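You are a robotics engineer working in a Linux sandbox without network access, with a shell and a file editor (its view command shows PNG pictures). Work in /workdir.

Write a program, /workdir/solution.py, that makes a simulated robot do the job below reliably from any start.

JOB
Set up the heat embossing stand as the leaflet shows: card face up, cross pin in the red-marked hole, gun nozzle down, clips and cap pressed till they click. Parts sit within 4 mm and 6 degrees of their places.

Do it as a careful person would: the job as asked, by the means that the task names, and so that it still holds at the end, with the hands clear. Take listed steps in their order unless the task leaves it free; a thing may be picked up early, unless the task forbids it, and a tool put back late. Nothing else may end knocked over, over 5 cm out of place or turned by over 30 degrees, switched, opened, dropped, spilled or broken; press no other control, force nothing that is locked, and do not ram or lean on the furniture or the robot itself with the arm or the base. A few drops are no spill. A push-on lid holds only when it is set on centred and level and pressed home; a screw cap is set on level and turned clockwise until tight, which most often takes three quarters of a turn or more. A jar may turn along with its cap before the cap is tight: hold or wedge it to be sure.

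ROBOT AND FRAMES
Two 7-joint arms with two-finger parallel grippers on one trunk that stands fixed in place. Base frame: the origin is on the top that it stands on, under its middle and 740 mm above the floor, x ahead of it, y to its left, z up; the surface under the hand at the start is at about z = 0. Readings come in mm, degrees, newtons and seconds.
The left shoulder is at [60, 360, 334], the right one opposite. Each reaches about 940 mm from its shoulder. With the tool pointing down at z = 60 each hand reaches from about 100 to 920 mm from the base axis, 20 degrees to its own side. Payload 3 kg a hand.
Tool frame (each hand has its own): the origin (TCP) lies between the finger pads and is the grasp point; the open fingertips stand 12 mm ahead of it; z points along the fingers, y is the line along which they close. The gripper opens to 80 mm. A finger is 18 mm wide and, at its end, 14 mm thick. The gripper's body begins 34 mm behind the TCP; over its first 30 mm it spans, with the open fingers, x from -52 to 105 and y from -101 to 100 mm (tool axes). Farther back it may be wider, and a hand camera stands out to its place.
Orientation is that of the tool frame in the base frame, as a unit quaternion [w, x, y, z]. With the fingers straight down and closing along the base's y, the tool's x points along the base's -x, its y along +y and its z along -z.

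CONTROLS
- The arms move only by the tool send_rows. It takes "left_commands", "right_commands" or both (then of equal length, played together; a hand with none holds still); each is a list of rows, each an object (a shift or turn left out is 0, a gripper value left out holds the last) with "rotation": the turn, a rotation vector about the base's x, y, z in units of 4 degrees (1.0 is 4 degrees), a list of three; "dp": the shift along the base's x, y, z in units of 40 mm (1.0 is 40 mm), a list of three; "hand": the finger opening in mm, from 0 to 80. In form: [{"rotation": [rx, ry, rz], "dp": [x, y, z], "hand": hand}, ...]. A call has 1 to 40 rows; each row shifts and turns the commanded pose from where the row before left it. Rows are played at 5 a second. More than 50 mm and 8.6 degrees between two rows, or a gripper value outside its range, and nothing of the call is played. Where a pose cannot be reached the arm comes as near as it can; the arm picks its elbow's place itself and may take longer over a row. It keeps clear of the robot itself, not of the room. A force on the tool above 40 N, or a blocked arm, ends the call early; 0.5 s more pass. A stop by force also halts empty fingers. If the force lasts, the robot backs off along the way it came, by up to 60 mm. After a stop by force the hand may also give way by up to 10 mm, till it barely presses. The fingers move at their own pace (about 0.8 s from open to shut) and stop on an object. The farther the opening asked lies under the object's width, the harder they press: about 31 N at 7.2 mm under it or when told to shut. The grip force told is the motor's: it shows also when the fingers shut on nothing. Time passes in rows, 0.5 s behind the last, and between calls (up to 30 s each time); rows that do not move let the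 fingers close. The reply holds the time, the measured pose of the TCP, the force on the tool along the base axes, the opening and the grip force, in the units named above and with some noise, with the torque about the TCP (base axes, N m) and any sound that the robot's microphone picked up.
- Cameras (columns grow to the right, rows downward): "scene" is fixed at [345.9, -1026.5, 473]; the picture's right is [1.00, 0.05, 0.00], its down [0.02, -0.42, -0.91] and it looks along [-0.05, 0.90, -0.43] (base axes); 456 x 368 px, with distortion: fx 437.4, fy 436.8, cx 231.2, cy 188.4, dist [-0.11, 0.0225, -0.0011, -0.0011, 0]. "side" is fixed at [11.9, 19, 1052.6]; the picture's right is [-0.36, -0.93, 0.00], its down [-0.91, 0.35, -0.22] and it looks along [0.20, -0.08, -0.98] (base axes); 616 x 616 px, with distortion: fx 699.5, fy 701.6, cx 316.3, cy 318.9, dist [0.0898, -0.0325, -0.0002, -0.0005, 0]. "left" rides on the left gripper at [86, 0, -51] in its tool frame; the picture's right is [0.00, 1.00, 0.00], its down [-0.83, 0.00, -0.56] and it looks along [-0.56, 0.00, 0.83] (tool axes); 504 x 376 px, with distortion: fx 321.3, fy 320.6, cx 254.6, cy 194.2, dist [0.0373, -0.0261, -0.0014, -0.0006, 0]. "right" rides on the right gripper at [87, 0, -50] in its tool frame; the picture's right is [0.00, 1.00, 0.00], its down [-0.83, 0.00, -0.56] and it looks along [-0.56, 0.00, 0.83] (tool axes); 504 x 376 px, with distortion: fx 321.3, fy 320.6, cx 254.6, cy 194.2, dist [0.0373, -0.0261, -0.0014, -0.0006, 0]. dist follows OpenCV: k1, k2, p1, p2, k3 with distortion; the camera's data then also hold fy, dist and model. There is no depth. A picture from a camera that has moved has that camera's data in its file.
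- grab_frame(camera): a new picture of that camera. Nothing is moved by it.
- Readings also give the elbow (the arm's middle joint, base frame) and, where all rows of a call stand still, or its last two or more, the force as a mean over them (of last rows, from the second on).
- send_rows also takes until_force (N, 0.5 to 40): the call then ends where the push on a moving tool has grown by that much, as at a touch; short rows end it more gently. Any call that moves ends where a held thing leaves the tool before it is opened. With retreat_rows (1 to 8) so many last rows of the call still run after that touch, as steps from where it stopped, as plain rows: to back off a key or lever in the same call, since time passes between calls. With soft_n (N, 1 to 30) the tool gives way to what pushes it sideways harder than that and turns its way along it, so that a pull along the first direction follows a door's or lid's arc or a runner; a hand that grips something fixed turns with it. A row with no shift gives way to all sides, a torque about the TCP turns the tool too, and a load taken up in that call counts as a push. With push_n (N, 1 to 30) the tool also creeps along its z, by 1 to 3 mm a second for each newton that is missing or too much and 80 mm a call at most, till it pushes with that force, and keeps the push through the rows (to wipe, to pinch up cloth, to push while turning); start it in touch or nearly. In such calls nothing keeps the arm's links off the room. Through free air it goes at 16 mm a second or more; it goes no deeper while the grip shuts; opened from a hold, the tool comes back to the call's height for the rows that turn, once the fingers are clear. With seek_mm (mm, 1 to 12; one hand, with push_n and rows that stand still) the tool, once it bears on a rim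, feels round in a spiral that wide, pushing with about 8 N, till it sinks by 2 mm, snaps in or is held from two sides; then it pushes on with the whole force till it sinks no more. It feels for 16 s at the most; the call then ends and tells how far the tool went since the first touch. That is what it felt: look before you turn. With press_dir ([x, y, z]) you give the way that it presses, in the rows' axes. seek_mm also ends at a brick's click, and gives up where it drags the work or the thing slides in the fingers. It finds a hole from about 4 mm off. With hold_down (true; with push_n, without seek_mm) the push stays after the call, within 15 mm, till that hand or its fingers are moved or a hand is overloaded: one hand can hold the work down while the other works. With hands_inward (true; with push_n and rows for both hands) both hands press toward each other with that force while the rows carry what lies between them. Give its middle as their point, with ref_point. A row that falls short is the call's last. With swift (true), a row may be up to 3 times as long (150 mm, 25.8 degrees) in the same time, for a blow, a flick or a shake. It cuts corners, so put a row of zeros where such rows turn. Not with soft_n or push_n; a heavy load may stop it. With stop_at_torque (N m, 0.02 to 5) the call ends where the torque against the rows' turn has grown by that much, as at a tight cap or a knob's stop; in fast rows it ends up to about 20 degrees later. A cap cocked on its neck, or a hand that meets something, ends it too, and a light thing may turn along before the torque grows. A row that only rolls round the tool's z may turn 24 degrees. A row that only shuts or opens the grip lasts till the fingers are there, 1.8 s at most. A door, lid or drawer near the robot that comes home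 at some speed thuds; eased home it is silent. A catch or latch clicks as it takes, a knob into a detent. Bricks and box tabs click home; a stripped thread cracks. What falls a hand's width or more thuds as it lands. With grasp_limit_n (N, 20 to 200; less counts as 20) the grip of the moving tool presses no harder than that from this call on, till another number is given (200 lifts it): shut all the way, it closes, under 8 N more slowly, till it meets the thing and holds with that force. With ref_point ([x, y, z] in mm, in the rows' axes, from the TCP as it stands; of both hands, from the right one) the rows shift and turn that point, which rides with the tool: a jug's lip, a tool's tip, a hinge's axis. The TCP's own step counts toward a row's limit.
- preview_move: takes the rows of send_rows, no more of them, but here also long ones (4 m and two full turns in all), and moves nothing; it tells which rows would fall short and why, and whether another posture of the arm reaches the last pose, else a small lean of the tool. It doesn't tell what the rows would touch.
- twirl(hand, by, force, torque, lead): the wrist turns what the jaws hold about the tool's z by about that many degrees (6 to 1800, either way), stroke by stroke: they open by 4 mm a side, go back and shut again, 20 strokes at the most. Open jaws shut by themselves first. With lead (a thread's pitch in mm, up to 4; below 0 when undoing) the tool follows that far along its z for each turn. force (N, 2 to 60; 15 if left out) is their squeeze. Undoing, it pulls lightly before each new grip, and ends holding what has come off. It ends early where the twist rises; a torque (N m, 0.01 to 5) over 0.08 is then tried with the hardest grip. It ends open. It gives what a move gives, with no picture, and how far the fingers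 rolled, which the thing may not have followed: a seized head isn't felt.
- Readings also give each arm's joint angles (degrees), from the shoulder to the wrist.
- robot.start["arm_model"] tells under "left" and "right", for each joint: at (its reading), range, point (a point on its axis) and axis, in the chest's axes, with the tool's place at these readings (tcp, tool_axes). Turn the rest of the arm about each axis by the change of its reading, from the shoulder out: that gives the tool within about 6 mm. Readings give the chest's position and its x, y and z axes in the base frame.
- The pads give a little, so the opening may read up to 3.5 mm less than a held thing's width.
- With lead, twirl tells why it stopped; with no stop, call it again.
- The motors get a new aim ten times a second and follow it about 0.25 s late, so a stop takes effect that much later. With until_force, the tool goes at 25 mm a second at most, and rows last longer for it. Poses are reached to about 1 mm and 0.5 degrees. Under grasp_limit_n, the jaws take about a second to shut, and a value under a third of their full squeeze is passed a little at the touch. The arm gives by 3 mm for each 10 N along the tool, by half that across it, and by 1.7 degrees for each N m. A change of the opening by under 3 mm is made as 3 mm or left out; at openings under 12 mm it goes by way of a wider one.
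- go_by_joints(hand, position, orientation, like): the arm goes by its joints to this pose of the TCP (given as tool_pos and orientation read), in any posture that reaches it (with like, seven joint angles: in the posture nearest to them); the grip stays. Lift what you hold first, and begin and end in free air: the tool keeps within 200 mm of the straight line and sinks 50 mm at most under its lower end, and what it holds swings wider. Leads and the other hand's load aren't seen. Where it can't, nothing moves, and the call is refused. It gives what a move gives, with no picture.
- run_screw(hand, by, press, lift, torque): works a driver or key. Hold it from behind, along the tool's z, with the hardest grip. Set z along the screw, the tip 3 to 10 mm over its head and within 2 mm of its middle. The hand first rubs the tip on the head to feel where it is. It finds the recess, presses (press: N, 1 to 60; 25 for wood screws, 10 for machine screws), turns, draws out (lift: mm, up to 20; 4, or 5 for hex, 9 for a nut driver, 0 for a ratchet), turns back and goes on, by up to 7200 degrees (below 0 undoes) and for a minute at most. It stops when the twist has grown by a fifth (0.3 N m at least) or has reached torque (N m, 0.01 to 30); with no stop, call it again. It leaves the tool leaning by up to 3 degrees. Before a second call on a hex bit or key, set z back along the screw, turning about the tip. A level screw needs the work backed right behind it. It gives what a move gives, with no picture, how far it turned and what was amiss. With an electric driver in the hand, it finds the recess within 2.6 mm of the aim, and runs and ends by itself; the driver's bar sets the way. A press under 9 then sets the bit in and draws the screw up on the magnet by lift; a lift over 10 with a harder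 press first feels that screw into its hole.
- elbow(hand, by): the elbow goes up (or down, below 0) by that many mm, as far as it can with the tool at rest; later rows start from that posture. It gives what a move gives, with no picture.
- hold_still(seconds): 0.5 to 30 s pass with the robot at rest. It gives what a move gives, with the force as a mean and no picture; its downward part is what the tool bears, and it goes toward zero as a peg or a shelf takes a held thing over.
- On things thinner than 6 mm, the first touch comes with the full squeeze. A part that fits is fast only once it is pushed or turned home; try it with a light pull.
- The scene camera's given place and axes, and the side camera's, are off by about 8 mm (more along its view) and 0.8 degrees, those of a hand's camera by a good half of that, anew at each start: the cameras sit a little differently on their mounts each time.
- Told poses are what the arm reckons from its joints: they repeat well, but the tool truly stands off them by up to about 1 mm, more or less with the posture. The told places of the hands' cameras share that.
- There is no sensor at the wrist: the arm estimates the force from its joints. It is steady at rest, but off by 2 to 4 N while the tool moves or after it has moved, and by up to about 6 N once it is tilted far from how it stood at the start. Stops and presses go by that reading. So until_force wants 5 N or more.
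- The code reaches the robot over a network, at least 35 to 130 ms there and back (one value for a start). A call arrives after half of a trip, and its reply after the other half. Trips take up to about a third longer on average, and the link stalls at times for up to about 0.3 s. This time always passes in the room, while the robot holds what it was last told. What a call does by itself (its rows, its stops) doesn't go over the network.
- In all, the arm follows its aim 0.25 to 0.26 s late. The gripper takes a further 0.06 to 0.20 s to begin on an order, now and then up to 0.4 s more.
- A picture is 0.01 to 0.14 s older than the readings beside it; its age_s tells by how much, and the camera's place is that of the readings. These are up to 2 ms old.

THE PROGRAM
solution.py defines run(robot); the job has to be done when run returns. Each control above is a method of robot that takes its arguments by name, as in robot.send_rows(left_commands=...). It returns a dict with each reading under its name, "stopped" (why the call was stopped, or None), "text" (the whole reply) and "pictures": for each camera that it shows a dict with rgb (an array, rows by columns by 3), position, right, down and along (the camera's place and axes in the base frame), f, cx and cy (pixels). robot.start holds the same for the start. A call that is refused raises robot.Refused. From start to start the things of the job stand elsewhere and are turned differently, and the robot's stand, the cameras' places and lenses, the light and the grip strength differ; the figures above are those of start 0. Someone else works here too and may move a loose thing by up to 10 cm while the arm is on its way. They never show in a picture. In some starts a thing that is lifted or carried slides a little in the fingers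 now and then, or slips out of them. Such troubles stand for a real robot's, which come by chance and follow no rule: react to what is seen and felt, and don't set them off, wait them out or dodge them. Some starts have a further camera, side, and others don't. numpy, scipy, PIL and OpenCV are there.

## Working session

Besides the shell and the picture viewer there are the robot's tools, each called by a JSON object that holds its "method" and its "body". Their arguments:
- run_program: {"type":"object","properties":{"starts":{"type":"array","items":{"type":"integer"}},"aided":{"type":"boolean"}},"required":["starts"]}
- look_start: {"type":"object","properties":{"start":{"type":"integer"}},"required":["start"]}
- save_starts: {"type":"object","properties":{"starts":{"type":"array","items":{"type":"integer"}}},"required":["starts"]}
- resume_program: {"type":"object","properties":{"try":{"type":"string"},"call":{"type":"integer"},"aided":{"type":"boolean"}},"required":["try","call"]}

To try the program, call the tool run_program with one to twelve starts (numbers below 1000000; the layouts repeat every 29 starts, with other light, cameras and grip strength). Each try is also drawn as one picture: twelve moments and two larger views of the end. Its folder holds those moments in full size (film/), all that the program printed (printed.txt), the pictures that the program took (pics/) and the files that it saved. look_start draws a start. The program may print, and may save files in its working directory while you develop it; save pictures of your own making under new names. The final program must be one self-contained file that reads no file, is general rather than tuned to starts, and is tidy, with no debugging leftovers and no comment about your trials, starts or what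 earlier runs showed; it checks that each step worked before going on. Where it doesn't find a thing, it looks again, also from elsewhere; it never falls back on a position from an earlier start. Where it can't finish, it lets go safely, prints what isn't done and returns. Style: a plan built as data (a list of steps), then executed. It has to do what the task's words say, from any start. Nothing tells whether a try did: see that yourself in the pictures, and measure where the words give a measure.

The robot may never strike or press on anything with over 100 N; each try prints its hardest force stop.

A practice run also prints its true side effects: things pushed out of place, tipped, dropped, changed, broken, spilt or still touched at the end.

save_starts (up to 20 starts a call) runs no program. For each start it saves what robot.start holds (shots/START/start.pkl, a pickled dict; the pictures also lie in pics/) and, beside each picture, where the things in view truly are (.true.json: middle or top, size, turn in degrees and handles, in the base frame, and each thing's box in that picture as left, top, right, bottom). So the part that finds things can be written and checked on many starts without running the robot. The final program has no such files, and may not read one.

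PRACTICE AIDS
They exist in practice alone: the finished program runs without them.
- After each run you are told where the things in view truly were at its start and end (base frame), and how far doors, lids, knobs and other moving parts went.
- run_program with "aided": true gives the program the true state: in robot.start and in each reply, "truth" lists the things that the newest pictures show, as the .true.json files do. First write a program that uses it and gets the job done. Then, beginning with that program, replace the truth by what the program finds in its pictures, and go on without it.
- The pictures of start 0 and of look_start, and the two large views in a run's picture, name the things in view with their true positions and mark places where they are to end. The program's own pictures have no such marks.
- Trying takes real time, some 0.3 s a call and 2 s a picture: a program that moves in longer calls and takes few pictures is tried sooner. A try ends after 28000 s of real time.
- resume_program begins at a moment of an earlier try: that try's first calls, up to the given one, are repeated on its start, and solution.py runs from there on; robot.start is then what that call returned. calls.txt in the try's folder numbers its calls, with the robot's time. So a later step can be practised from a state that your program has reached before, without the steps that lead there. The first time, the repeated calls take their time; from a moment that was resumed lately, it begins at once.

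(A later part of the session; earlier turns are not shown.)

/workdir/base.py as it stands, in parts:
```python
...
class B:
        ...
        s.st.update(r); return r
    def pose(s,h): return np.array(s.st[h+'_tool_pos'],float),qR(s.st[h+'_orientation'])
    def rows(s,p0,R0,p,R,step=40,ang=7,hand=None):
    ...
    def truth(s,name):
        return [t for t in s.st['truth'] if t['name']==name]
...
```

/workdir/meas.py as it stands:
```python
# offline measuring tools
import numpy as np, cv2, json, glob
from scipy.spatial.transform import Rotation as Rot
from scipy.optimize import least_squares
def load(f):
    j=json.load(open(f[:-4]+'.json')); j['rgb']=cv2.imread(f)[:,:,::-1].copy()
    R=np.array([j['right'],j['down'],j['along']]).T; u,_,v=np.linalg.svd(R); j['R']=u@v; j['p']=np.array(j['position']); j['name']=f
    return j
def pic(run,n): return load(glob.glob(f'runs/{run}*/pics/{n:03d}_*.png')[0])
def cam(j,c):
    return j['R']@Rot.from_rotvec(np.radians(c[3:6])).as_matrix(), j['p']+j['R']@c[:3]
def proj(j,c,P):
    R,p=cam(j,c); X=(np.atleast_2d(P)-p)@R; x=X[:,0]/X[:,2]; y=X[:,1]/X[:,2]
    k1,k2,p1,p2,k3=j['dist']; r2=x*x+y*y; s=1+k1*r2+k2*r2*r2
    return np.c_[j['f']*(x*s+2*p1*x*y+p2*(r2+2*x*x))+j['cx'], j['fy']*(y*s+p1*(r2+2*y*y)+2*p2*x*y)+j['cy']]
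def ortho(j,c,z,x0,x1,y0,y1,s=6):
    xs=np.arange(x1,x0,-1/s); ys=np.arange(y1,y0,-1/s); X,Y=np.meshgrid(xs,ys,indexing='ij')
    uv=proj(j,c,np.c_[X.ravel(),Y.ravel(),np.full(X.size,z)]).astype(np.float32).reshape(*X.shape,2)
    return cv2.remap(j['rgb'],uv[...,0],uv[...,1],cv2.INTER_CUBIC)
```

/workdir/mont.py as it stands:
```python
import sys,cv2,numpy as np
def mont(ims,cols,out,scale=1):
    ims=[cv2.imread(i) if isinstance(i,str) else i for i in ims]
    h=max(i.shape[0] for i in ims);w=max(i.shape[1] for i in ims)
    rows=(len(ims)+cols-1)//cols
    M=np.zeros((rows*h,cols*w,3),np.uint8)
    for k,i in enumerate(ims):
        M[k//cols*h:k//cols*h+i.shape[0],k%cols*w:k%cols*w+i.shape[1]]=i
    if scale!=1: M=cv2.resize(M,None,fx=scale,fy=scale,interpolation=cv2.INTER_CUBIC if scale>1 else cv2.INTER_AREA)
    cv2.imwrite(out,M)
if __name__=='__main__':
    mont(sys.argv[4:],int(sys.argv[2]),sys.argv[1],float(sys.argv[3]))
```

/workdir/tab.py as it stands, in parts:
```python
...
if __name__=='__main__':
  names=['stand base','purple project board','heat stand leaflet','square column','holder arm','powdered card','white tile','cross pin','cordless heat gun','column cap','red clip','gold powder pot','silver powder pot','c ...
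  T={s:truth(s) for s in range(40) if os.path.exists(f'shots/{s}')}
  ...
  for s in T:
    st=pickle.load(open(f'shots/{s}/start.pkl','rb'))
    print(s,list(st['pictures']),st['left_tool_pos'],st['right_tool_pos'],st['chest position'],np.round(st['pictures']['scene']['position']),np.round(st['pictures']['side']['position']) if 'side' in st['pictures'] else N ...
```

View /workdir/v/a.png

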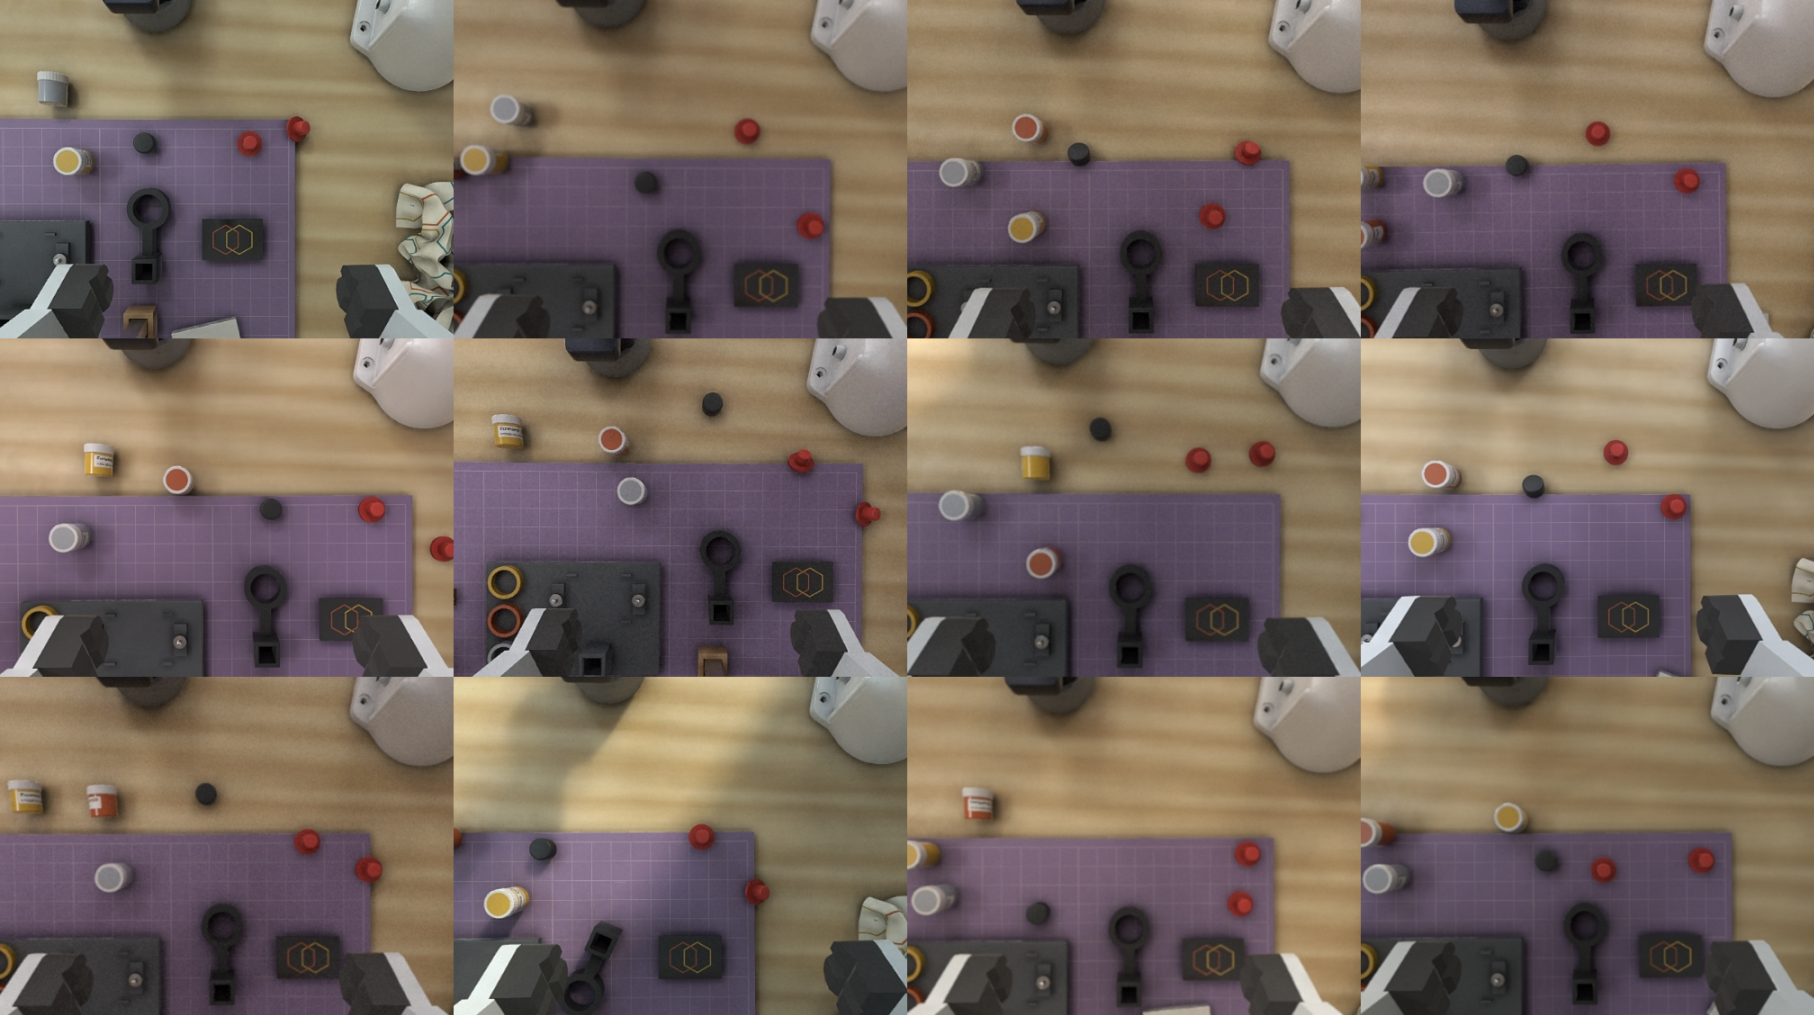

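View /workdir/v/b.png

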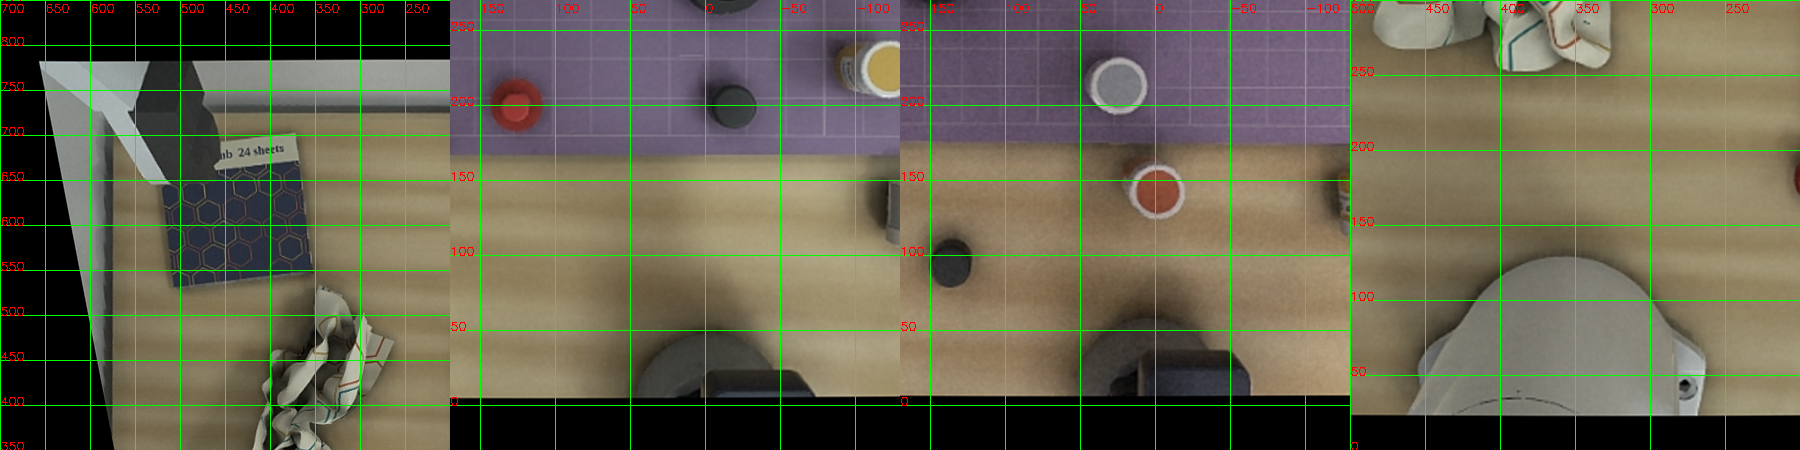

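```bash
cd /workdir; cat > t1.py <<'E'
from meas import *
from mont import mont
import pickle
st=pickle.load(open('shots/0/start.pkl','rb'))
for h in ('left','right'): print(h,[(j['range'],np.round(j['axis'],1).tolist()) for j in st['arm_model'][h]['joints']] if 'joints' in st['arm_model'][h] else st['arm_model'][h])
print([k for k in st['pictures']['left']],st['text'][-300:])
print(open(sorted(glob.glob('runs/009_start0/pics/*_left.json'))[2]).read())
out=[]
for s,h in ((0,'right'),(5,'left'),(1,'left'),(9,'left')):
    im=np.median([cv2.imread(f) for f in glob.glob(f'runs/009_start{s}/pics/*_{h}.png')],0)[256:]
    out.append(cv2.resize((255*(im/255)**.7).astype(np.uint8),None,fx=3,fy=2,interpolation=cv2.INTER_CUBIC))
mont(out,1,'v/a.png')
E
python3 t1.py
```

```text
left {'at': [35.73, 0.93, 4.23, 116.6, -0.13, 62.39, 40.06], 'range': [[-164.0, 164.0], [-99.0, 99.0], [-164.0, 164.0], [6.0, 174.0], [-164.0, 164.0], [-33.0, 179.0], [-209.0, 119.0]], 'point': [[60.0, 360.0, 0.0], [60.0, 360.0, 0.0], [64.2, 357.0, 316.0], [127.4, 304.0, 314.7], [417.5, 60.7, 210.3], [417.5, 60.7, 210.3], [485.1, 4.1, 103.5]], 'axis': [[0.0, 0.0, -1.0], [0.584, 0.8117, 0.0], [-0.0132, 0.0095, -0.9999], [0.6423, 0.7664, -0.0012], [-0.6793, 0.57, 0.4622], [0.6431, 0.7658, 0.0008], [-0.0016, 0.0003, 1.0]], 'slides': [False, False, False, False, False, False, False], 'tcp': [485.3, 4.0, 3.5], 'tool_axes': [[-1.0, -0.0006, -0.0016], [-0.0006, 1.0, -0.0003], [0.0016, -0.0003, -1.0]]}
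right {'at': [2.51, -24.78, 2.78, 146.89, 1.39, 57.85, 4.28], 'range': [[-164.0, 164.0], [-99.0, 99.0], [-164.0, 164.0], [6.0, 174.0], [-164.0, 164.0], [-33.0, 179.0], [-209.0, 119.0]], 'point': [[60.0, -360.0, 0.0], [60.0, -360.0, 0.0], [-72.3, -365.8, 286.9], [2.3, -358.5, 321.5], [370.1, -328.9, 187.1], [370.1, -328.9, 187.1], [457.9, -322.2, 80.1]], 'axis': [[0.0, 0.0, 1.0], [-0.0437, 0.999, 0.0], [-0.4187, -0.0183, 0.908], [-0.0877, 0.9959, -0.0204], [0.8444, 0.0635, -0.5319], [-0.0749, 0.9972, 0.0002], [0.0003, 0.0002, -1.0]], 'slides': [False, False, False, False, False, False, False], 'tcp': [457.9, -322.2, -19.9], 'tool_axes': [[-1.0, -0.0003, -0.0003], [-0.0003, 1.0, 0.0002], [0.0003, 0.0002, -1.0]]}
['position', 'right', 'down', 'along', 'f', 'cx', 'cy', 'fy', 'dist', 'model', 'age_s', 'rgb'] [0.0, 0.0, 0.0]
right_wrist_torque: [0.0, 0.0, 0.0]
right_finger_gap: 80.1
right_finger_force: 0.0
right_joint angles: [2.5, -24.8, 2.8, 146.9, 1.4, 57.8, 4.3]
right_elbow: [1.9, -359.1, 655.0]
chest position: [-0.1, -0.0, 334.0]
chest axes: [[1.0, 0.0004, 0.0], [-0.0004, 1.0, 0.0], [0.0, 0.0, 1.0]]
{"position": [401.1, 59.9, 399.7], "right": [-0.0001, 1.0, 0.0013], "down": [0.9696, -0.0003, 0.2448], "along": [0.2448, 0.0014, -0.9696], "f": 321.3, "cx": 254.6, "cy": 194.2, "fy": 320.6, "dist": [0.0373, -0.0261, -0.0014, -0.0006, 0], "model": "radial", "age_s": 0.024}
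```

View /workdir/v/a.png

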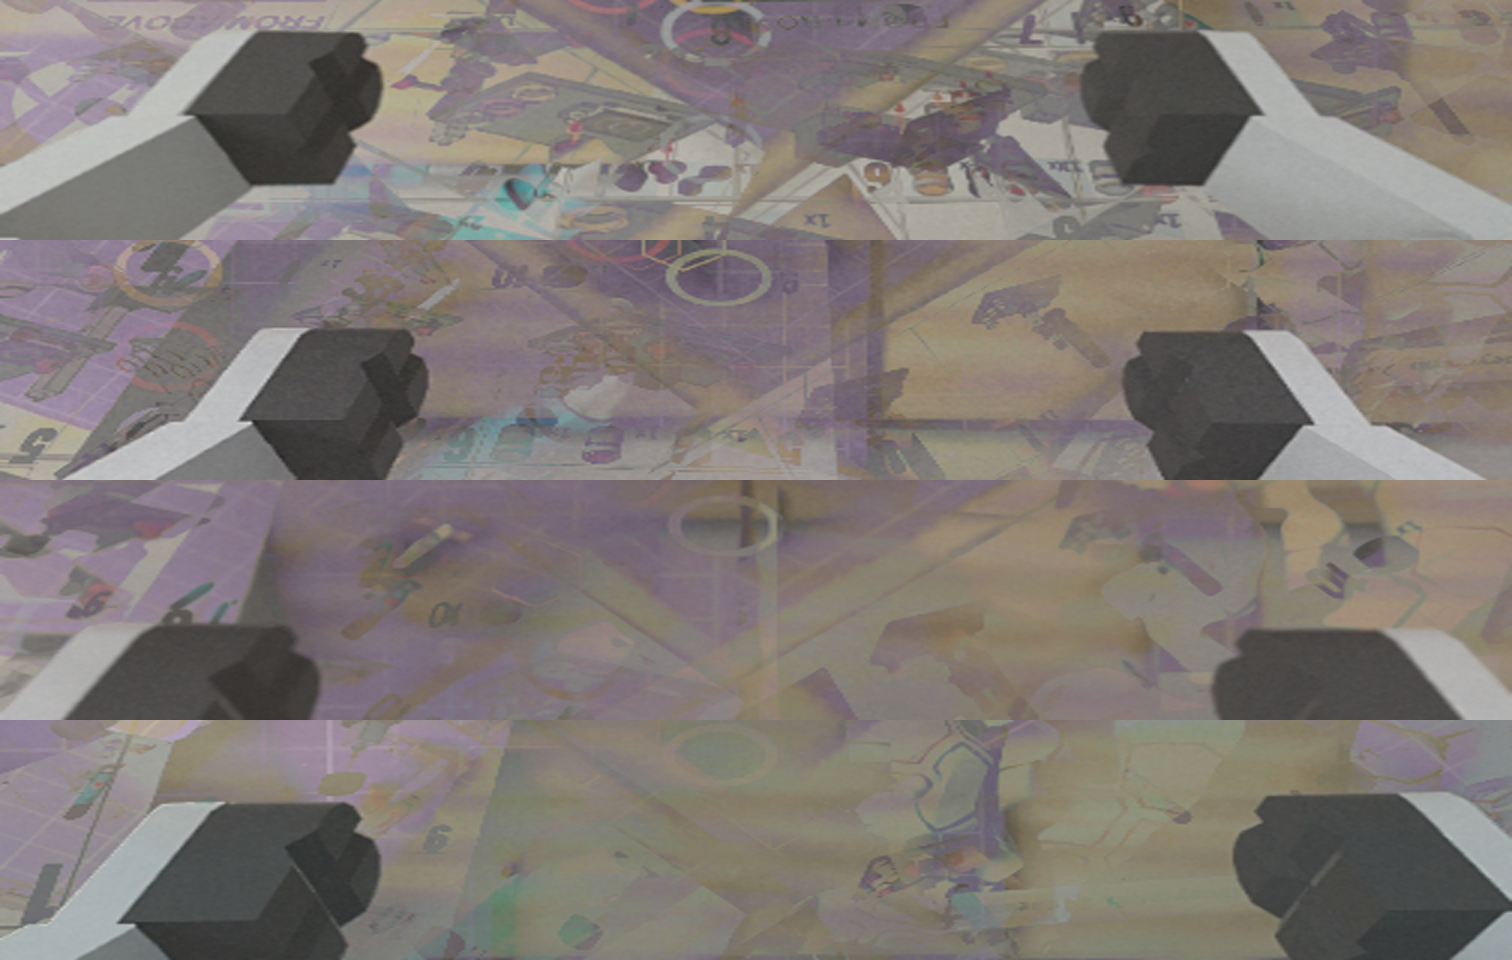

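```bash
mkdir -p /workdir/src; cd /workdir; cat > src/a_geometry.py <<'E'
"""Set up the heat embossing stand as its leaflet shows.

Every part is described by a few prisms. The hand cameras find it by its colour and measure it by
fitting the edges of those prisms; the same prisms serve to plan grips and paths that touch nothing
else. Lengths are in mm, angles in degrees, forces in N; poses are 4 x 4 matrices in the base frame.
"""
import itertools
from dataclasses import dataclass, field, replace
from functools import cached_property

import cv2
import numpy as np
from scipy.spatial.transform import Rotation

X, Y, Z = np.eye(3)


class Trouble(Exception):
    """A step did not work; the text says what was seen or felt."""


# ---------------------------------------------------------------- poses

def unit(vectors):
    return vectors / np.maximum(np.linalg.norm(vectors, axis=-1, keepdims=True), 1e-9)


def dot(a, b):
    return (a * b).sum(-1)


def frame(rotation, position):
    pose = np.eye(4)
    pose[:3, :3], pose[:3, 3] = rotation, position
    return pose


def shift(vector):
    return frame(np.eye(3), vector)


def turn(vector, about=(0, 0, 0)):
    """The turn by a rotation vector about a point."""
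    rotation = Rotation.from_rotvec(np.radians(vector)).as_matrix()
    return frame(rotation, about - rotation @ about)


def inverse(pose):
    return frame(pose[:3, :3].T, -pose[:3, 3] @ pose[:3, :3])


def carry(pose, points):
    """Points of a frame as seen from outside it; for a stack of poses, once for each."""
    points = np.asarray(points)
    offset = pose[..., :3, 3] if points.ndim == 1 else pose[..., None, :3, 3]
    return points @ np.swapaxes(pose[..., :3, :3], -1, -2) + offset


def turn_between(start, end):
    return np.degrees(Rotation.from_matrix(end[:3, :3] @ start[:3, :3].T).as_rotvec())


def angle(a, b):
    return np.degrees(np.arccos(np.clip(dot(a, b), -1, 1)))


def swing(a, b):
    """The shortest rotation vector that takes direction a to direction b."""
    return unit(np.cross(a, b) + 1e-7 * Y) * angle(a, b)


def distance(a, b):
    return np.linalg.norm(a - b, axis=-1)


# ---------------------------------------------------------------- shapes

@dataclass(eq=False)
class Prism:
    """A box (size along x, y) or a round body (diameter at foot, top) along its part's z."""
    round: bool
    size: tuple
    heights: tuple
    paint: str = None
    at: tuple = (0, 0)
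    bore: float = 0
    bevel: float = 0
    edges: str = "top foot side"

    @cached_property
    def middle(self):
        return np.array([*self.at, np.mean(self.heights)])

    @cached_property
    def half(self):
        across = [max(self.size)] * 2 if self.round else self.size
        return np.array([*across, np.ptp(self.heights)]) / 2

    def outline(self, share, step, bore=False):
        """Points and outward normals round the prism at a share of its height."""
        z = self.heights[0] + share * np.ptp(self.heights)
        a, b = np.array((self.bore, self.bore) if bore else self.size) / 2
        if self.round:
            radius = a + share * (b - a)
            turns = np.linspace(0, 2 * np.pi, max(10, int(6.3 * radius / step)), endpoint=False)
            normals = np.c_[np.cos(turns), np.sin(turns), 0 * turns]
            points = radius * normals
        else:
            points, normals = [], []
            for normal, along, out, half in ((X, Y, a, b), (Y, X, b, a)):
                count = int(2 * half / step) + 1
                run = (np.arange(count)[:, None] - (count - 1) / 2) * 2 * half / (count + 0.4)
                for sign in (1, -1):
                    points.append(sign * out * normal + run * along)
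                    normals.append(np.tile(sign * normal, (count, 1)))
            points, normals = np.vstack(points), np.vstack(normals)
        return points + [*self.at, z], -normals if bore else normals

    def skin(self, step):
        """Points all over the surface."""
        shares = np.linspace(0, 1, int(2 * self.half[2] / step) + 2)
        points = [self.outline(share, step)[0] for share in shares]
        inner = self.bore / 2 / self.half[0]
        count = int((1 - inner) * min(self.half[:2]) / step) + 1
        for share, scale in itertools.product((0, 1), (np.arange(count) + 0.5) / count):
            scale = inner + (1 - inner) * scale
            rim = self.outline(share, step / scale)[0]
            points.append(self.middle + (rim - self.middle) * [scale, scale, 1])
        return np.vstack(points)

    def contour(self, eye, step):
        """Points and tangents of the edges that may show, and whether each is an outline."""
        found = []
        for name, share, up in (("top", 1, Z), ("foot", 0, -Z)):
            for bore in {False, self.bore > 0} if name in self.edges else ():
                points, normals = self.outline(share, step, bore)
                tangents, rays = np.cross(normals, up), eye - points
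                outer = (dot(normals, rays) > 0) != (rays @ up > 0)
                if self.bevel and not bore:
                    bulge = unit(np.cross(tangents, rays))
                    bulge *= np.sign(dot(bulge, normals + up))[:, None]
                    bulge = np.where(outer[:, None], bulge, unit(normals + up))
                    points = points + self.bevel * (bulge - normals - up)
                keep = outer | (self.bevel < 1.2) | bore
                found.append((points[keep], tangents[keep], outer[keep]))
        if "side" in self.edges:
            height = 2 * self.half[2]
            count = int(height / step) + 1
            shares = 0.5 + ((np.arange(count)[:, None] + 0.5) / count - 0.5) * (0.9 - 2 * self.bevel / height)
            axis = np.array([*self.at, self.heights[0]]) + shares * height * Z
            eye = eye - [*self.at, self.heights[0]]
            if self.round:
                foot, slope = self.size[0] / 2, (self.size[1] - self.size[0]) / 2 / height
                share = (foot + slope * eye[2]) / max(np.hypot(*eye[:2]), 1e-6)
                for sign in (1, -1) if abs(share) < 0.99 else ():
                    heading = np.arctan2(eye[1], eye[0]) + sign * np.arccos(share)
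                    out = np.array([np.cos(heading), np.sin(heading), 0])
                    found.append((axis + (foot + slope * height * shares) * out,
                                  np.tile(unit(Z + slope * out), (count, 1)), np.full(count, True)))
            else:
                for signs in itertools.product((1, -1), repeat=2):
                    facing = eye[:2] * signs > self.half[:2]
                    found.append((axis + [*(self.half[:2] * signs), 0], np.tile(Z, (count, 1)),
                                  np.full(count, facing[0] != facing[1])))
        return found

    def crossing(self, starts, rays, half):
        """Where rays enter and leave an endless prism of this kind and half size."""
        if self.round:
            a, b = dot(rays, rays), dot(starts, rays)
            root = np.sqrt(np.maximum(b * b - a * (dot(starts, starts) - half[0] ** 2), 0))
            return (-b - root) / a, (-b + root) / a
        low, high = (-half - starts) / rays, (half - starts) / rays
        return np.minimum(low, high).max(1), np.maximum(low, high).min(1)

    def hides(self, points, eye, grow):
        """Which of the points the prism, grown by so much, hides from the eye."""
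        starts, rays = points - self.middle, eye - points + 1e-7
        half = self.half + grow - 0.35 * self.bevel
        if self.round:
            half[:2] -= np.ptp(self.size) / 2
        low, high = (-half[2] - starts[:, 2]) / rays[:, 2], (half[2] - starts[:, 2]) / rays[:, 2]
        enter, leave = self.crossing(starts[:, :2], rays[:, :2], half[:2])
        enter = np.maximum(np.maximum(enter, np.minimum(low, high)), 0)
        leave = np.minimum(np.minimum(leave, np.maximum(low, high)), 1)
        hidden = leave > enter
        if self.bore:
            low, high = self.crossing(starts[:, :2], rays[:, :2], np.full(2, self.bore / 2 - grow))
            hidden &= (low > enter) | (high < leave)
        return hidden

    def gap(self, points):
        """The distance of points from the prism, below zero within it."""
        over = np.abs(points - self.middle)
        if self.round:
            over = np.c_[np.hypot(over[:, 0], over[:, 1]), over[:, 2]] - self.half[1:]
        else:
            over = over - self.half
        return np.linalg.norm(np.maximum(over, 0), axis=1) + np.minimum(over.max(1), 0)


def box(length, width, low, high, paint=None, **more):
    return Prism(False, (length, width), (low, high), paint, **more)


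def tube(diameter, low, high, paint=None, top=None, **more):
    return Prism(True, (diameter, top or diameter), (low, high), paint, **more)


@dataclass(eq=False)
class Shape:
    prisms: list

    @cached_property
    def bounds(self):
        return (np.min([p.middle - p.half for p in self.prisms], 0),
                np.max([p.middle + p.half for p in self.prisms], 0))

    @cached_property
    def middle(self):
        return np.mean(self.bounds, 0)

    @cached_property
    def radius(self):
        return distance(*self.bounds) / 2

    @cached_property
    def step(self):
        return 1.5 + self.radius / 25

    @cached_property
    def skin(self):
        """Points on the surface and the paint at each."""
        skins = [(prism.skin(2 * self.step), prism.paint) for prism in self.prisms]
        return (np.vstack([points for points, _ in skins]),
                np.concatenate([[paint or ""] * len(points) for points, paint in skins]))

    def contour(self, eye):
        found = [edge for prism in self.prisms for edge in prism.contour(eye, self.step)]
        return [np.concatenate(column) for column in zip(*found)]

    def hides(self, points, eye, grow):
        return np.any([prism.hides(points, eye, grow) for prism in self.prisms], 0)

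    def gap(self, points):
        return np.min([prism.gap(points) for prism in self.prisms], 0)


@dataclass(eq=False)
class Body:
    """A shape at a pose."""
    shape: Shape
    pose: np.ndarray

    @property
    def middle(self):
        return carry(self.pose, self.shape.middle)

    @property
    def points(self):
        return carry(self.pose, self.shape.skin[0])

    def moved(self, motion):
        return Body(self.shape, motion @ self.pose)

    def hides(self, points, eye, grow):
        back = inverse(self.pose)
        return self.shape.hides(carry(back, points), carry(back, eye), grow)

    def gap(self, points, reach=40):
        """The distance of points from the body, counted up to reach."""
        local = carry(inverse(self.pose), points)
        low, high = self.shape.bounds
        near = ((local > low - reach) & (local < high + reach)).all(-1)
        gaps = np.full(near.shape, float(reach))
        if near.any():
            gaps[near] = np.minimum(self.shape.gap(local[near]), reach)
        return gaps


E
cat > src/b_shapes.py <<'E'
# ---------------------------------------------------------------- the kit

PLATE = 14
RINGS = [(-50, -86), (0, -86), (50, -86)]
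SEAT = (-28, 35)
STUDS = [(-28, -18), (-28, 88)]
SOCKET = (48, 35)
HOLES = [62, 87, 112]
POWDERS = ["gold", "copper", "silver"]
HOLDER_REACH = 76

BASE = Shape(
    [box(150, 230, 0, PLATE, "slate", bevel=2),
     box(32.5, 32.5, PLATE, 43, "slate", at=SOCKET, bore=20.8, edges="top side")]
    + [tube(42, PLATE, 22, at=ring, bore=33) for ring in RINGS]
    + [prism for stud in STUDS for prism in (
        box(40, 16, PLATE, 19, at=stud, edges="top"),
        tube(16, 19, 25, at=stud, edges="top"),
        tube(6, 25, 32, at=stud, edges="top"))]
    + [box(3, 12, PLATE, 17, at=(SEAT[0] + x, SEAT[1] + y), edges="top")
       for x in (-30.6, 30.6) for y in (-35.5, 35.5)])
TILE = Shape([box(56, 88, 0, 8, "white", bevel=0.5)])
CARD = Shape([box(54, 80, 0, 3, "black")])
CLIP = Shape([tube(34, 0, 3, "red", bevel=0.5), tube(18, 3, 18, "red", bevel=2.2, edges="top side")])
POTS = {powder: Shape([tube(32, 0, 27, powder, bevel=1.2, edges="foot side"),
                       tube(34, 27, 37.5, "white", bevel=0.8),
                       tube(27, 37.4, 37.8, powder, edges="top")]) for powder in POWDERS}
COLUMN = Shape([box(20, 20, 0, 150, "steel"), tube(8, 150, 158, "steel", edges="top side")])
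PIN = Shape([tube(18, 0, 16, "orange", bevel=2), tube(5.5, 16, 53, edges="side"),
             tube(5.5, 53, 56, top=2, edges="top")])
HOLDER = Shape([box(30.5, 30.5, 0, 32, "black", bore=20.8),
                box(38, 13, 0, 16, "black", at=(-33, 0), edges="top foot"),
                tube(54, 0, 16, "black", at=(-HOLDER_REACH, 0), bore=38)])
CAP = Shape([tube(28, 0, 16, "black", bevel=2.5)])
GUN = Shape([tube(19, 0, 26, "steel", top=33.5, edges="foot side"),
             tube(37, 26, 44, "teal", edges="foot side"), tube(46, 44, 150, "teal"),
             tube(46, 150, 190, "black", bevel=7, edges="top side")])
LEAFLET = Shape([box(303, 420, -2, 0, "white")])

# ---------------------------------------------------------------- the robot and its room

SIDES = {"left": 1, "right": -1}
FINGERTIP = 12
PAD_FACE, PAD_BACK = 9.0, 9.0


def fingers(gap):
    """Both fingers in the tool frame."""
    return Shape([box(length, width, low, high, at=(0, side * (gap / 2 + out)))
                  for side in (1, -1) for length, width, out, low, high in (
                      (18, 14, 7, -7, FINGERTIP), (19, 13, 13.5, -20, -7), (21, 16, 18, -36, -20))])


E
cat > src/c_vision.py <<'E'
# ---------------------------------------------------------------- pictures

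PAINTS = {"purple": (115, 88, 128), "wood": (165, 138, 98), "black": (45, 45, 47), "slate": (72, 74, 76),
          "steel": (140, 140, 145), "silver": (150, 150, 158), "white": (200, 198, 198),
          "red": (165, 45, 40), "copper": (185, 90, 62), "orange": (215, 115, 40),
          "gold": (205, 160, 60), "teal": (45, 165, 175)}


def hues(colours):
    """Two opponent hues and the brightness, all as logarithms."""
    red, green, blue = np.moveaxis(np.log(np.asarray(colours, np.float32) + 8), -1, 0)
    return np.stack([red - green, green - blue, (red + green + blue) / 3], -1)


def lookup(image, pixels):
    pixels = np.asarray(pixels, np.float32)
    return cv2.remap(image, pixels[..., 0], pixels[..., 1], cv2.INTER_LINEAR, borderMode=cv2.BORDER_REPLICATE)


@dataclass(eq=False)
class Mount:
    """How a hand camera truly sits, in the frame that it is told to have."""
    pose: np.ndarray = field(default_factory=lambda: np.eye(4))


class View:
    """One picture of a hand camera."""

    def __init__(self, picture, tool, gap, mount):
        self.image = picture["rgb"].astype(np.float32)
        axes = np.transpose([picture["right"], picture["down"], picture["along"]])
        self.told = frame(Rotation.from_matrix(axes).as_matrix(), picture["position"])
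        self.focal = np.array([picture["f"], picture.get("fy", picture["f"])])
        self.centre = np.array([picture["cx"], picture["cy"]])
        self.lens = picture.get("dist", [0] * 5)
        self.tool, self.gap, self.mount = tool, gap, mount
        self.fingers = Body(fingers(gap), tool)

    @property
    def camera(self):
        return self.told @ self.mount.pose

    @property
    def eye(self):
        return self.camera[:3, 3]

    def project(self, points):
        """The pixels of points, and whether they lie within the picture."""
        x, y, depth = np.moveaxis(carry(inverse(self.camera), points), -1, 0)
        x, y = x / np.maximum(depth, 1), y / np.maximum(depth, 1)
        k1, k2, p1, p2, k3 = self.lens
        square = np.minimum(x * x + y * y, 1.5)
        scale = 1 + square * (k1 + square * (k2 + square * k3))
        pixels = np.stack([x * scale + 2 * p1 * x * y + p2 * (square + 2 * x * x),
                           y * scale + 2 * p2 * x * y + p1 * (square + 2 * y * y)], -1) * self.focal + self.centre
        size = np.array(self.image.shape[1::-1])
        return pixels, (depth > 25) & (square < 1.5) & ((pixels > 3) & (pixels < size - 4)).all(-1)

    def sees(self, points, body=None, others=()):
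        """Which points are in the picture and hidden neither by their own body nor by others."""
        eye = self.eye
        seen = self.project(points)[1]
        if not seen.any():
            return seen
        seen &= ~self.fingers.hides(points, eye, 1.0)
        if body:
            seen &= ~body.hides(points, eye, -0.2)
        for other in others:
            ray = unit(other.middle - eye)
            if distance(points - eye, (points - eye) @ ray[:, None] * ray).min() < 1.6 * other.shape.radius:
                seen &= ~other.hides(points, eye, -0.1)
        return seen

    @cached_property
    def tones(self):
        """The hues of the picture, freed of the light that falls on the board and the table."""
        tones = hues(cv2.GaussianBlur(self.image, (0, 0), 0.8))
        purple, wood = hues(PAINTS["purple"]), hues(PAINTS["wood"])
        cast = np.zeros(3)
        for width in (0.2, 0.12):
            masks = [distance(tones[..., :2] - cast[:2], paint[:2]) < width for paint in (purple, wood)]
            light = np.where(masks[0][..., None], tones - purple, tones - wood)
            ground = masks[0] | masks[1]
            if ground.mean() > 0.03:
                cast = np.median(light[ground], 0)
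        ground &= tones[..., 2] > cast[2] + purple[2] - 0.6
        small = cv2.resize(np.dstack([light - cast, np.ones(ground.shape)]) * ground[..., None], None,
                           fx=0.125, fy=0.125, interpolation=cv2.INTER_AREA)
        small = cv2.resize(cv2.GaussianBlur(small, (0, 0), 3), ground.shape[::-1])
        return (tones - cast - small[..., :3] / (small[..., 3:] + 0.03)).astype(np.float32)

    @cached_property
    def paints(self):
        """For each paint, how much every pixel looks like it."""
        found = {}
        for name, colour in PAINTS.items():
            tone = hues(colour)
            spread = 0.09 + 0.16 * np.hypot(*tone[:2])
            found[name] = 1 / (1 + np.square(np.square((self.tones - tone) / [spread, spread, 0.45]).sum(-1) / 2))
        return {name: image.astype(np.float32) for name, image in found.items()}

    @cached_property
    def grain(self):
        """The direction of the edges, as a blurred field of doubled angles."""
        image = np.sqrt(cv2.GaussianBlur(self.image, (0, 0), 0.8) + 4)
        across, down = cv2.Sobel(image, -1, 1, 0) / 8, cv2.Sobel(image, -1, 0, 1) / 8
        doubled = np.dstack([dot(across, across) - dot(down, down), 2 * dot(across, down)])
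        power = dot(across, across) + dot(down, down)
        return cv2.GaussianBlur(doubled / (power[..., None] + 0.1), (0, 0), 1.2)

    def trace(self, points, tangents):
        """Pixels of edge points, their normals there, and pixels moved for each mm that a point moves."""
        pixels = self.project(points)[0]
        normals = unit(self.project(points + 0.1 * tangents)[0] - pixels)[:, ::-1] * [1, -1]
        across = unit(np.cross(tangents, points - self.eye))
        return pixels, normals, across * dot(self.project(points + 0.1 * across)[0] - pixels, normals)[:, None] * 10

    def edges(self, body, others=()):
        """The points and tangents of the body's edges that show here, and what each counts."""
        points, tangents, outer = body.shape.contour(carry(inverse(body.pose), self.eye))
        points, tangents = carry(body.pose, points), tangents @ body.pose[:3, :3].T
        seen = self.sees(points, body, others)
        return points[seen], tangents[seen], np.where(outer, 1, 0.5)[seen]

    def search(self, pixels, normals, reach):
        """How far along its normal the best edge lies from each pixel, and how clear it is."""
        steps = np.arange(-reach - 2, reach + 2.01, 0.5)
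        line = pixels[:, None] + steps[:, None] * normals[:, None]
        along = normals[:, None, ::-1] * [1, -1]
        profile = sum(lookup(self.image, line + side * along) for side in (-1.2, 0, 1.2)) / 3
        window = (profile[:, 2:] + profile[:, 1:-1] + profile[:, :-2]) / 3
        contrast, steps = distance(window[:, 4:], window[:, :-4]), steps[4:-4]
        peaks = (contrast[:, 1:-1] >= contrast[:, 2:]) & (contrast[:, 1:-1] >= contrast[:, :-2])
        best = np.argmax(peaks * contrast[:, 1:-1] * np.exp(-np.square(steps / reach)), 1)
        rows = np.arange(len(best))
        before, peak, after = (contrast[rows, best + k] for k in range(3))
        offsets = steps[best] + np.clip(0.25 * (before - after) / np.minimum(before - 2 * peak + after, -1e-6),
                                        -0.25, 0.25)
        clear = peak / np.sqrt(profile[rows, best + 4].mean(-1) + 10)
        return offsets, peaks[rows, best] * np.clip((clear - 0.5) / 1.5, 0, 1)


# ---------------------------------------------------------------- fitting edges

def levers(points, slopes, pivot):
    """Pixels that edge points move for each mm of shift and each degree of turn about a pivot."""
    return np.c_[slopes, np.radians(np.cross(points - pivot, slopes))]


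def solve(rows, offsets, weights, prior, done, scale):
    """The robust least-squares step; prior holds the inverse spreads, done the way gone so far."""
    step = np.zeros(rows.shape[1])
    stiffness = prior.T @ prior
    for widen in (3, 2, 1.4, 1, 1):
        weighted = rows.T * weights / (1 + np.square((offsets - rows @ step) / (scale * widen)))
        step = np.linalg.solve(weighted @ rows + stiffness, weighted @ offsets - stiffness @ done)
    return step


def fit(body, views, spread, others=(), reach=6, axes=np.eye(3), pivot=None):
    """Move a body onto the edges in the views; spread says how far it may shift and turn."""
    pivot = body.middle if pivot is None else pivot
    prior = np.kron(np.eye(2), axes.T) * (2 / np.array(spread, float))[:, None]
    done = np.zeros(6)
    for pixels in (reach, reach, (reach + 2) / 2, 2.5, 2):
        columns = []
        for view in views:
            points, tangents, counts = view.edges(body, others)
            if len(points):
                spots, normals, slopes = view.trace(points, tangents)
                offsets, clear = view.search(spots, normals, pixels)
                columns.append((levers(points, slopes, pivot), offsets, clear * counts))
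        if not columns:
            break
        step = solve(*map(np.concatenate, zip(*columns)), prior, done, 0.2 + pixels / 6)
        body = body.moved(shift(step[:3]) @ turn(step[3:], pivot))
        pivot, done = pivot + step[:3], done + step
    return body


def paint_share(view, body, others=(), shifts=np.zeros((1, 3))):
    """For each shift of the body: how well its paints show, summed over so many points."""
    points, paints = body.points, body.shape.skin[1]
    seen = view.sees(points, body, others) & (paints != "")
    total = np.zeros(len(shifts))
    for paint in set(paints[seen]):
        pixels = view.project(points[seen & (paints == paint)] + shifts[:, None])[0]
        total += lookup(view.paints[paint], pixels).sum(1)
    return total, seen.sum()


def agreement(body, views, others=()):
    """The shares of the body's edges and of its paint that the views bear out."""
    edges = expected = painted = points_seen = 0
    for view in views:
        points, tangents, counts = view.edges(body, others)
        if len(points):
            offsets, clear = view.search(*view.trace(points, tangents)[:2], 2)
            edges += counts @ (clear * np.exp(-np.square(offsets / 1.2)))
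            expected += counts.sum()
            share, count = paint_share(view, body, others)
            painted, points_seen = painted + share[0], points_seen + count
    return edges / (expected + 4), painted / (points_seen + 2)


# ---------------------------------------------------------------- calibrating the hand cameras

def pad_edges(gap):
    """Edges of the dark finger pads in the tool frame: points, tangents, and directions into the pad."""
    run = np.linspace(0, 1, 8)[:, None]
    found = []
    for side in (1, -1):
        corner = np.array([PAD_FACE, side * (gap / 2 + PAD_BACK), FINGERTIP])
        found += [(corner - (1 + 6 * run) * side * Y, side * Y, -Z), (corner - (1 + 9 * run) * Z, Z, -side * Y)]
    return [np.vstack([np.broadcast_to(edge[k], (8, 3)) for edge in found]) for k in range(3)]


def finger_view(views):
    """A view in which the fingers stay and their changing background is averaged away."""
    view = View.__new__(View)
    view.__dict__.update(views[0].__dict__)
    view.image = np.median([each.image for each in views], 0).astype(np.float32)
    return view


def find_fingers(view):
    """Shift the camera's mount till the pads lie where the picture shows them."""
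    points, _, inward = pad_edges(view.gap)
    brightness = np.log(cv2.GaussianBlur(view.image.mean(-1), (0, 0), 1.2) + 10)
    for step, count in ((1, 20), (0.25, 6)):
        shifts = step * np.array(list(itertools.product(range(-count, count + 1), repeat=3)))
        score = 0
        for point, into in zip(points, inward):
            outside, inside = (lookup(brightness, view.project(
                carry(view.tool, point + side * step * into) - shifts @ view.camera[:3, :3].T)[0].reshape(-1, 2 * count + 1, 2))
                for side in (-1, 1))
            score = score + np.minimum(outside - inside, 0.8).ravel()
        view.mount.pose = view.mount.pose @ shift(shifts[np.argmax(score)])


E
cat > dev.py <<'E'
import sys,glob,json,pickle,os,time,types
import numpy as np, cv2
from mont import mont
def source(): return ''.join(open(f).read() for f in sorted(glob.glob('/workdir/src/*.py')))
open('/workdir/main.py','w').write(source())
from main import *
import main
CAMT=frame(np.array([[0,1,0],[-0.826,0,-0.564],[-0.564,0,0.826]]).T,[86.5,0,-50.5])
def loadpic(f):
    j=json.load(open(f[:-4]+'.json')); j['rgb']=cv2.imread(f)[:,:,::-1].copy(); return j
def survey(run):
    s=int(run.split('start')[1]); st=pickle.load(open(f'shots/{s}/start.pkl','rb')); out={}
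    for h in SIDES:
        q=st[h+'_orientation']; tool=frame(Rotation.from_quat(q[1:]+q[:1]).as_matrix(),st[h+'_tool_pos']); m=Mount()
        rel=inverse(tool)@View(st['pictures'][h],tool,80,m).told; out[h]=[]
        for f in sorted(glob.glob(f'runs/{run}/pics/*_{h}.png'))[1:]:
            j=loadpic(f); t=View(j,tool,80,m).told@inverse(rel); out[h].append(View(j,t,st[h+'_finger_gap'],m))
    return out,json.load(open(glob.glob(f'runs/{run}/**/truth.json',recursive=True)[0]))
def draw(view,bodies,others=(),size=450,extra=None,pad=15):
    P=[view.edges(b,others)[0] for b in bodies]+([extra] if extra is not None else []); P=np.vstack(P)
    if len(P)<3: return None
    uv=view.project(P)[0]; H,W=view.image.shape[:2]
    lo=np.maximum(uv.min(0)-pad,0).astype(int); hi=np.minimum(uv.max(0)+pad,[W,H]).astype(int); S=size/max(hi-lo)
    im=(255*(view.image[lo[1]:hi[1],lo[0]:hi[0],::-1]/255.)**.7).astype(np.uint8); im=cv2.resize(im,None,fx=S,fy=S,interpolation=cv2.INTER_CUBIC)
    for q in uv: cv2.circle(im,tuple(((q-lo+.5)*S*4-2).astype(int)),4,(0,255,0),-1,cv2.LINE_AA,2)
    return im
np.set_printoptions(precision=2,suppress=True,linewidth=200)
E
cat > t1.py <<'E'
from dev import *
D={}
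for s in range(12):
    V,T=survey(f'009_start{s}'); t=time.time()
    b=[x for x in T if x['name']=='stand base'][0]['centre']; body=Body(BASE,shift([b[0],b[1],9]))
    allv=V['left']+V['right']
    for h in V: find_fingers(finger_view(V[h]))
    m0={h:V[h][0].mount.pose[:3,3].copy() for h in V}
    for pix in (12,8,5,3,2,2,2):
        R=[];O=[];W=[]
        for k,h in enumerate(V):
            for v in V[h]:
                P,Tn,c=v.edges(body)
                if not len(P): continue
                uv,n,g=v.trace(P,Tn); o,cl=v.search(uv,n,pix); r=np.zeros((len(P),18)); r[:,:6]=levers(P,g,body.middle)
                r[:,6+6*k:12+6*k]=-levers(P,g,v.eye)@np.kron(np.eye(2),v.camera[:3,:3]); R.append(r);O.append(o);W.append(cl*c)
        st=solve(np.vstack(R),np.concatenate(O),np.concatenate(W),np.diag([.01,.01,.01,100,100,.01]+[.01]*12),np.zeros(18),0.2+pix/6)
        body=body.moved(shift(st[:3])@turn(st[3:6],body.middle))
        for k,h in enumerate(V): m=V[h][0].mount; m.pose=m.pose@shift(st[6+6*k:9+6*k])@turn(st[9+6*k:12+6*k])
    out=[]
    for h in V:
        v=finger_view(V[h]); P,Tn,_=pad_edges(v.gap); d=np.zeros(3)
        for pix in (10,6,3,2):
            sg=np.sign(P[:,1]); Q=P+np.c_[0*sg,d[0]+sg*d[1],0*sg+d[2]]
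            uv,n,g=v.trace(carry(v.tool,Q),Tn@v.tool[:3,:3].T); o,cl=v.search(uv,n,pix); g=g@v.tool[:3,:3]
            d+=solve(np.c_[g[:,1],g[:,1]*sg,g[:,2]],o,cl,np.eye(3)*.01,np.zeros(3),.2+pix/6)
        out+=[v.mount.pose[:3,3],turn_between(np.eye(4),v.mount.pose),d]; D[s,h]=d
    print(s,body.pose[:3,3]-[b[0],b[1],9],*out,np.round(agreement(body,allv),2))
print(np.mean(list(D.values()),0),np.std(list(D.values()),0),time.time()-t)
E
python3 t1.py
```

```text
0 [ 0.74 -1.06  2.58] [ 1.69  2.01 -3.34] [-0.15  0.04 -0.01] [-0.95 -0.2  -0.83] [  3.56   8.61 -10.85] [-0.09 -0.09 -0.04] [-0.47  0.24  1.32] [0.67 0.3 ]
1 [-0.04  0.08  1.05] [ 0.65 -0.71 14.65] [ 0.17 -0.19 -0.4 ] [0.69 0.66 0.7 ] [-0.68  0.1  -7.46] [ 0.29 -0.36 -0.11] [ 0.86  0.19 -1.8 ] [0.61 0.25]
2 [-0.85 -0.03 -2.16] [-5.28 -4.05 10.23] [-0.4  -0.42  0.13] [0.46 0.77 0.19] [-1.03  1.14  0.9 ] [0.31 0.34 0.45] [0.48 0.43 0.  ] [0.71 0.26]
3 [ 0.6  -0.18  0.31] [15.84 -2.02  2.99] [ 0.85 -1.13  0.54] [0.39 1.02 0.96] [3.13 2.58 2.07] [ 0.55  0.5  -0.38] [ 0.54  0.27 -2.95] [0.64 0.25]
4 [-0.4  -0.86 -1.82] [-0.18 -0.9   8.93] [-0.12  0.04  0.04] [-0.58 -0.21 -1.01] [ 0.23 -1.24 -6.41] [ 0.11 -0.49 -0.18] [ 0.98  0.13 -1.6 ] [0.71 0.26]
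5 [ 0.57 -0.77  0.76] [-0.57 -2.88 -9.34] [ 0.16 -0.14 -0.22] [ 0.06 -0.4   1.52] [-5.82  1.85  8.76] [-0.28 -0.18  0.33] [-0.09  0.27  1.48] [0.69 0.21]
6 [-1.24 -0.21 -1.55] [ 2.84  1.74 15.17] [ 0.02  0.25 -0.23] [-0.06  0.86 -0.69] [ 5.41 -0.32 -9.46] [-0.06 -0.18 -0.02] [ 0.81  0.49 -0.88] [0.68 0.26]
7 [-0.15 -0.22 -0.73] [2.28 3.63 4.11] [0.2  0.5  0.26] [-0.32  0.06 -0.96] [ 0.9  -0.72  0.89] [0.17 0.01 0.29] [-0.28  0.08 -1.91] [0.67 0.26]
8 [ 0.54 -0.4   0.96] [3.29 4.74 7.63] [ 0.55  0.2  -0.06] [-0.34 -0.77  2.02] [-2.44  5.78 10.53] [-0.02 -0.31 -0.18] [ 0.15 -0.3   0.25] [0.64 0.25]
9 [ 0.92 -0.24  1.18] [-4.67  5.14 10.75] [0.04 0.58 0.5 ] [-0.55 -0.15 -0.38] [-0.67 -0.   -2.26] [-0.41  0.39 -0.26] [-0.15  0.12 -4.03] [0.7  0.31]
10 [ 0.05 -0.82  1.44] [ 4.15 -1.68 -0.19] [-0.06  0.16  0.23] [-0.52  0.01  0.81] [-2.59  4.97 -7.03] [ 0.18 -0.15 -0.47] [ 0.62 -0.01  0.35] [0.68 0.31]
11 [-0.44  0.32 -2.82] [2.3  3.86 9.63] [0.25 0.11 0.02] [ 1.15 -0.44 -1.12] [ 4.42 -5.1   6.57] [0.02 0.31 0.03] [0.85 0.27 0.21] [0.65 0.26]
[ 0.16  0.14 -0.35] [0.58 0.42 1.43] 2.328866958618164
```

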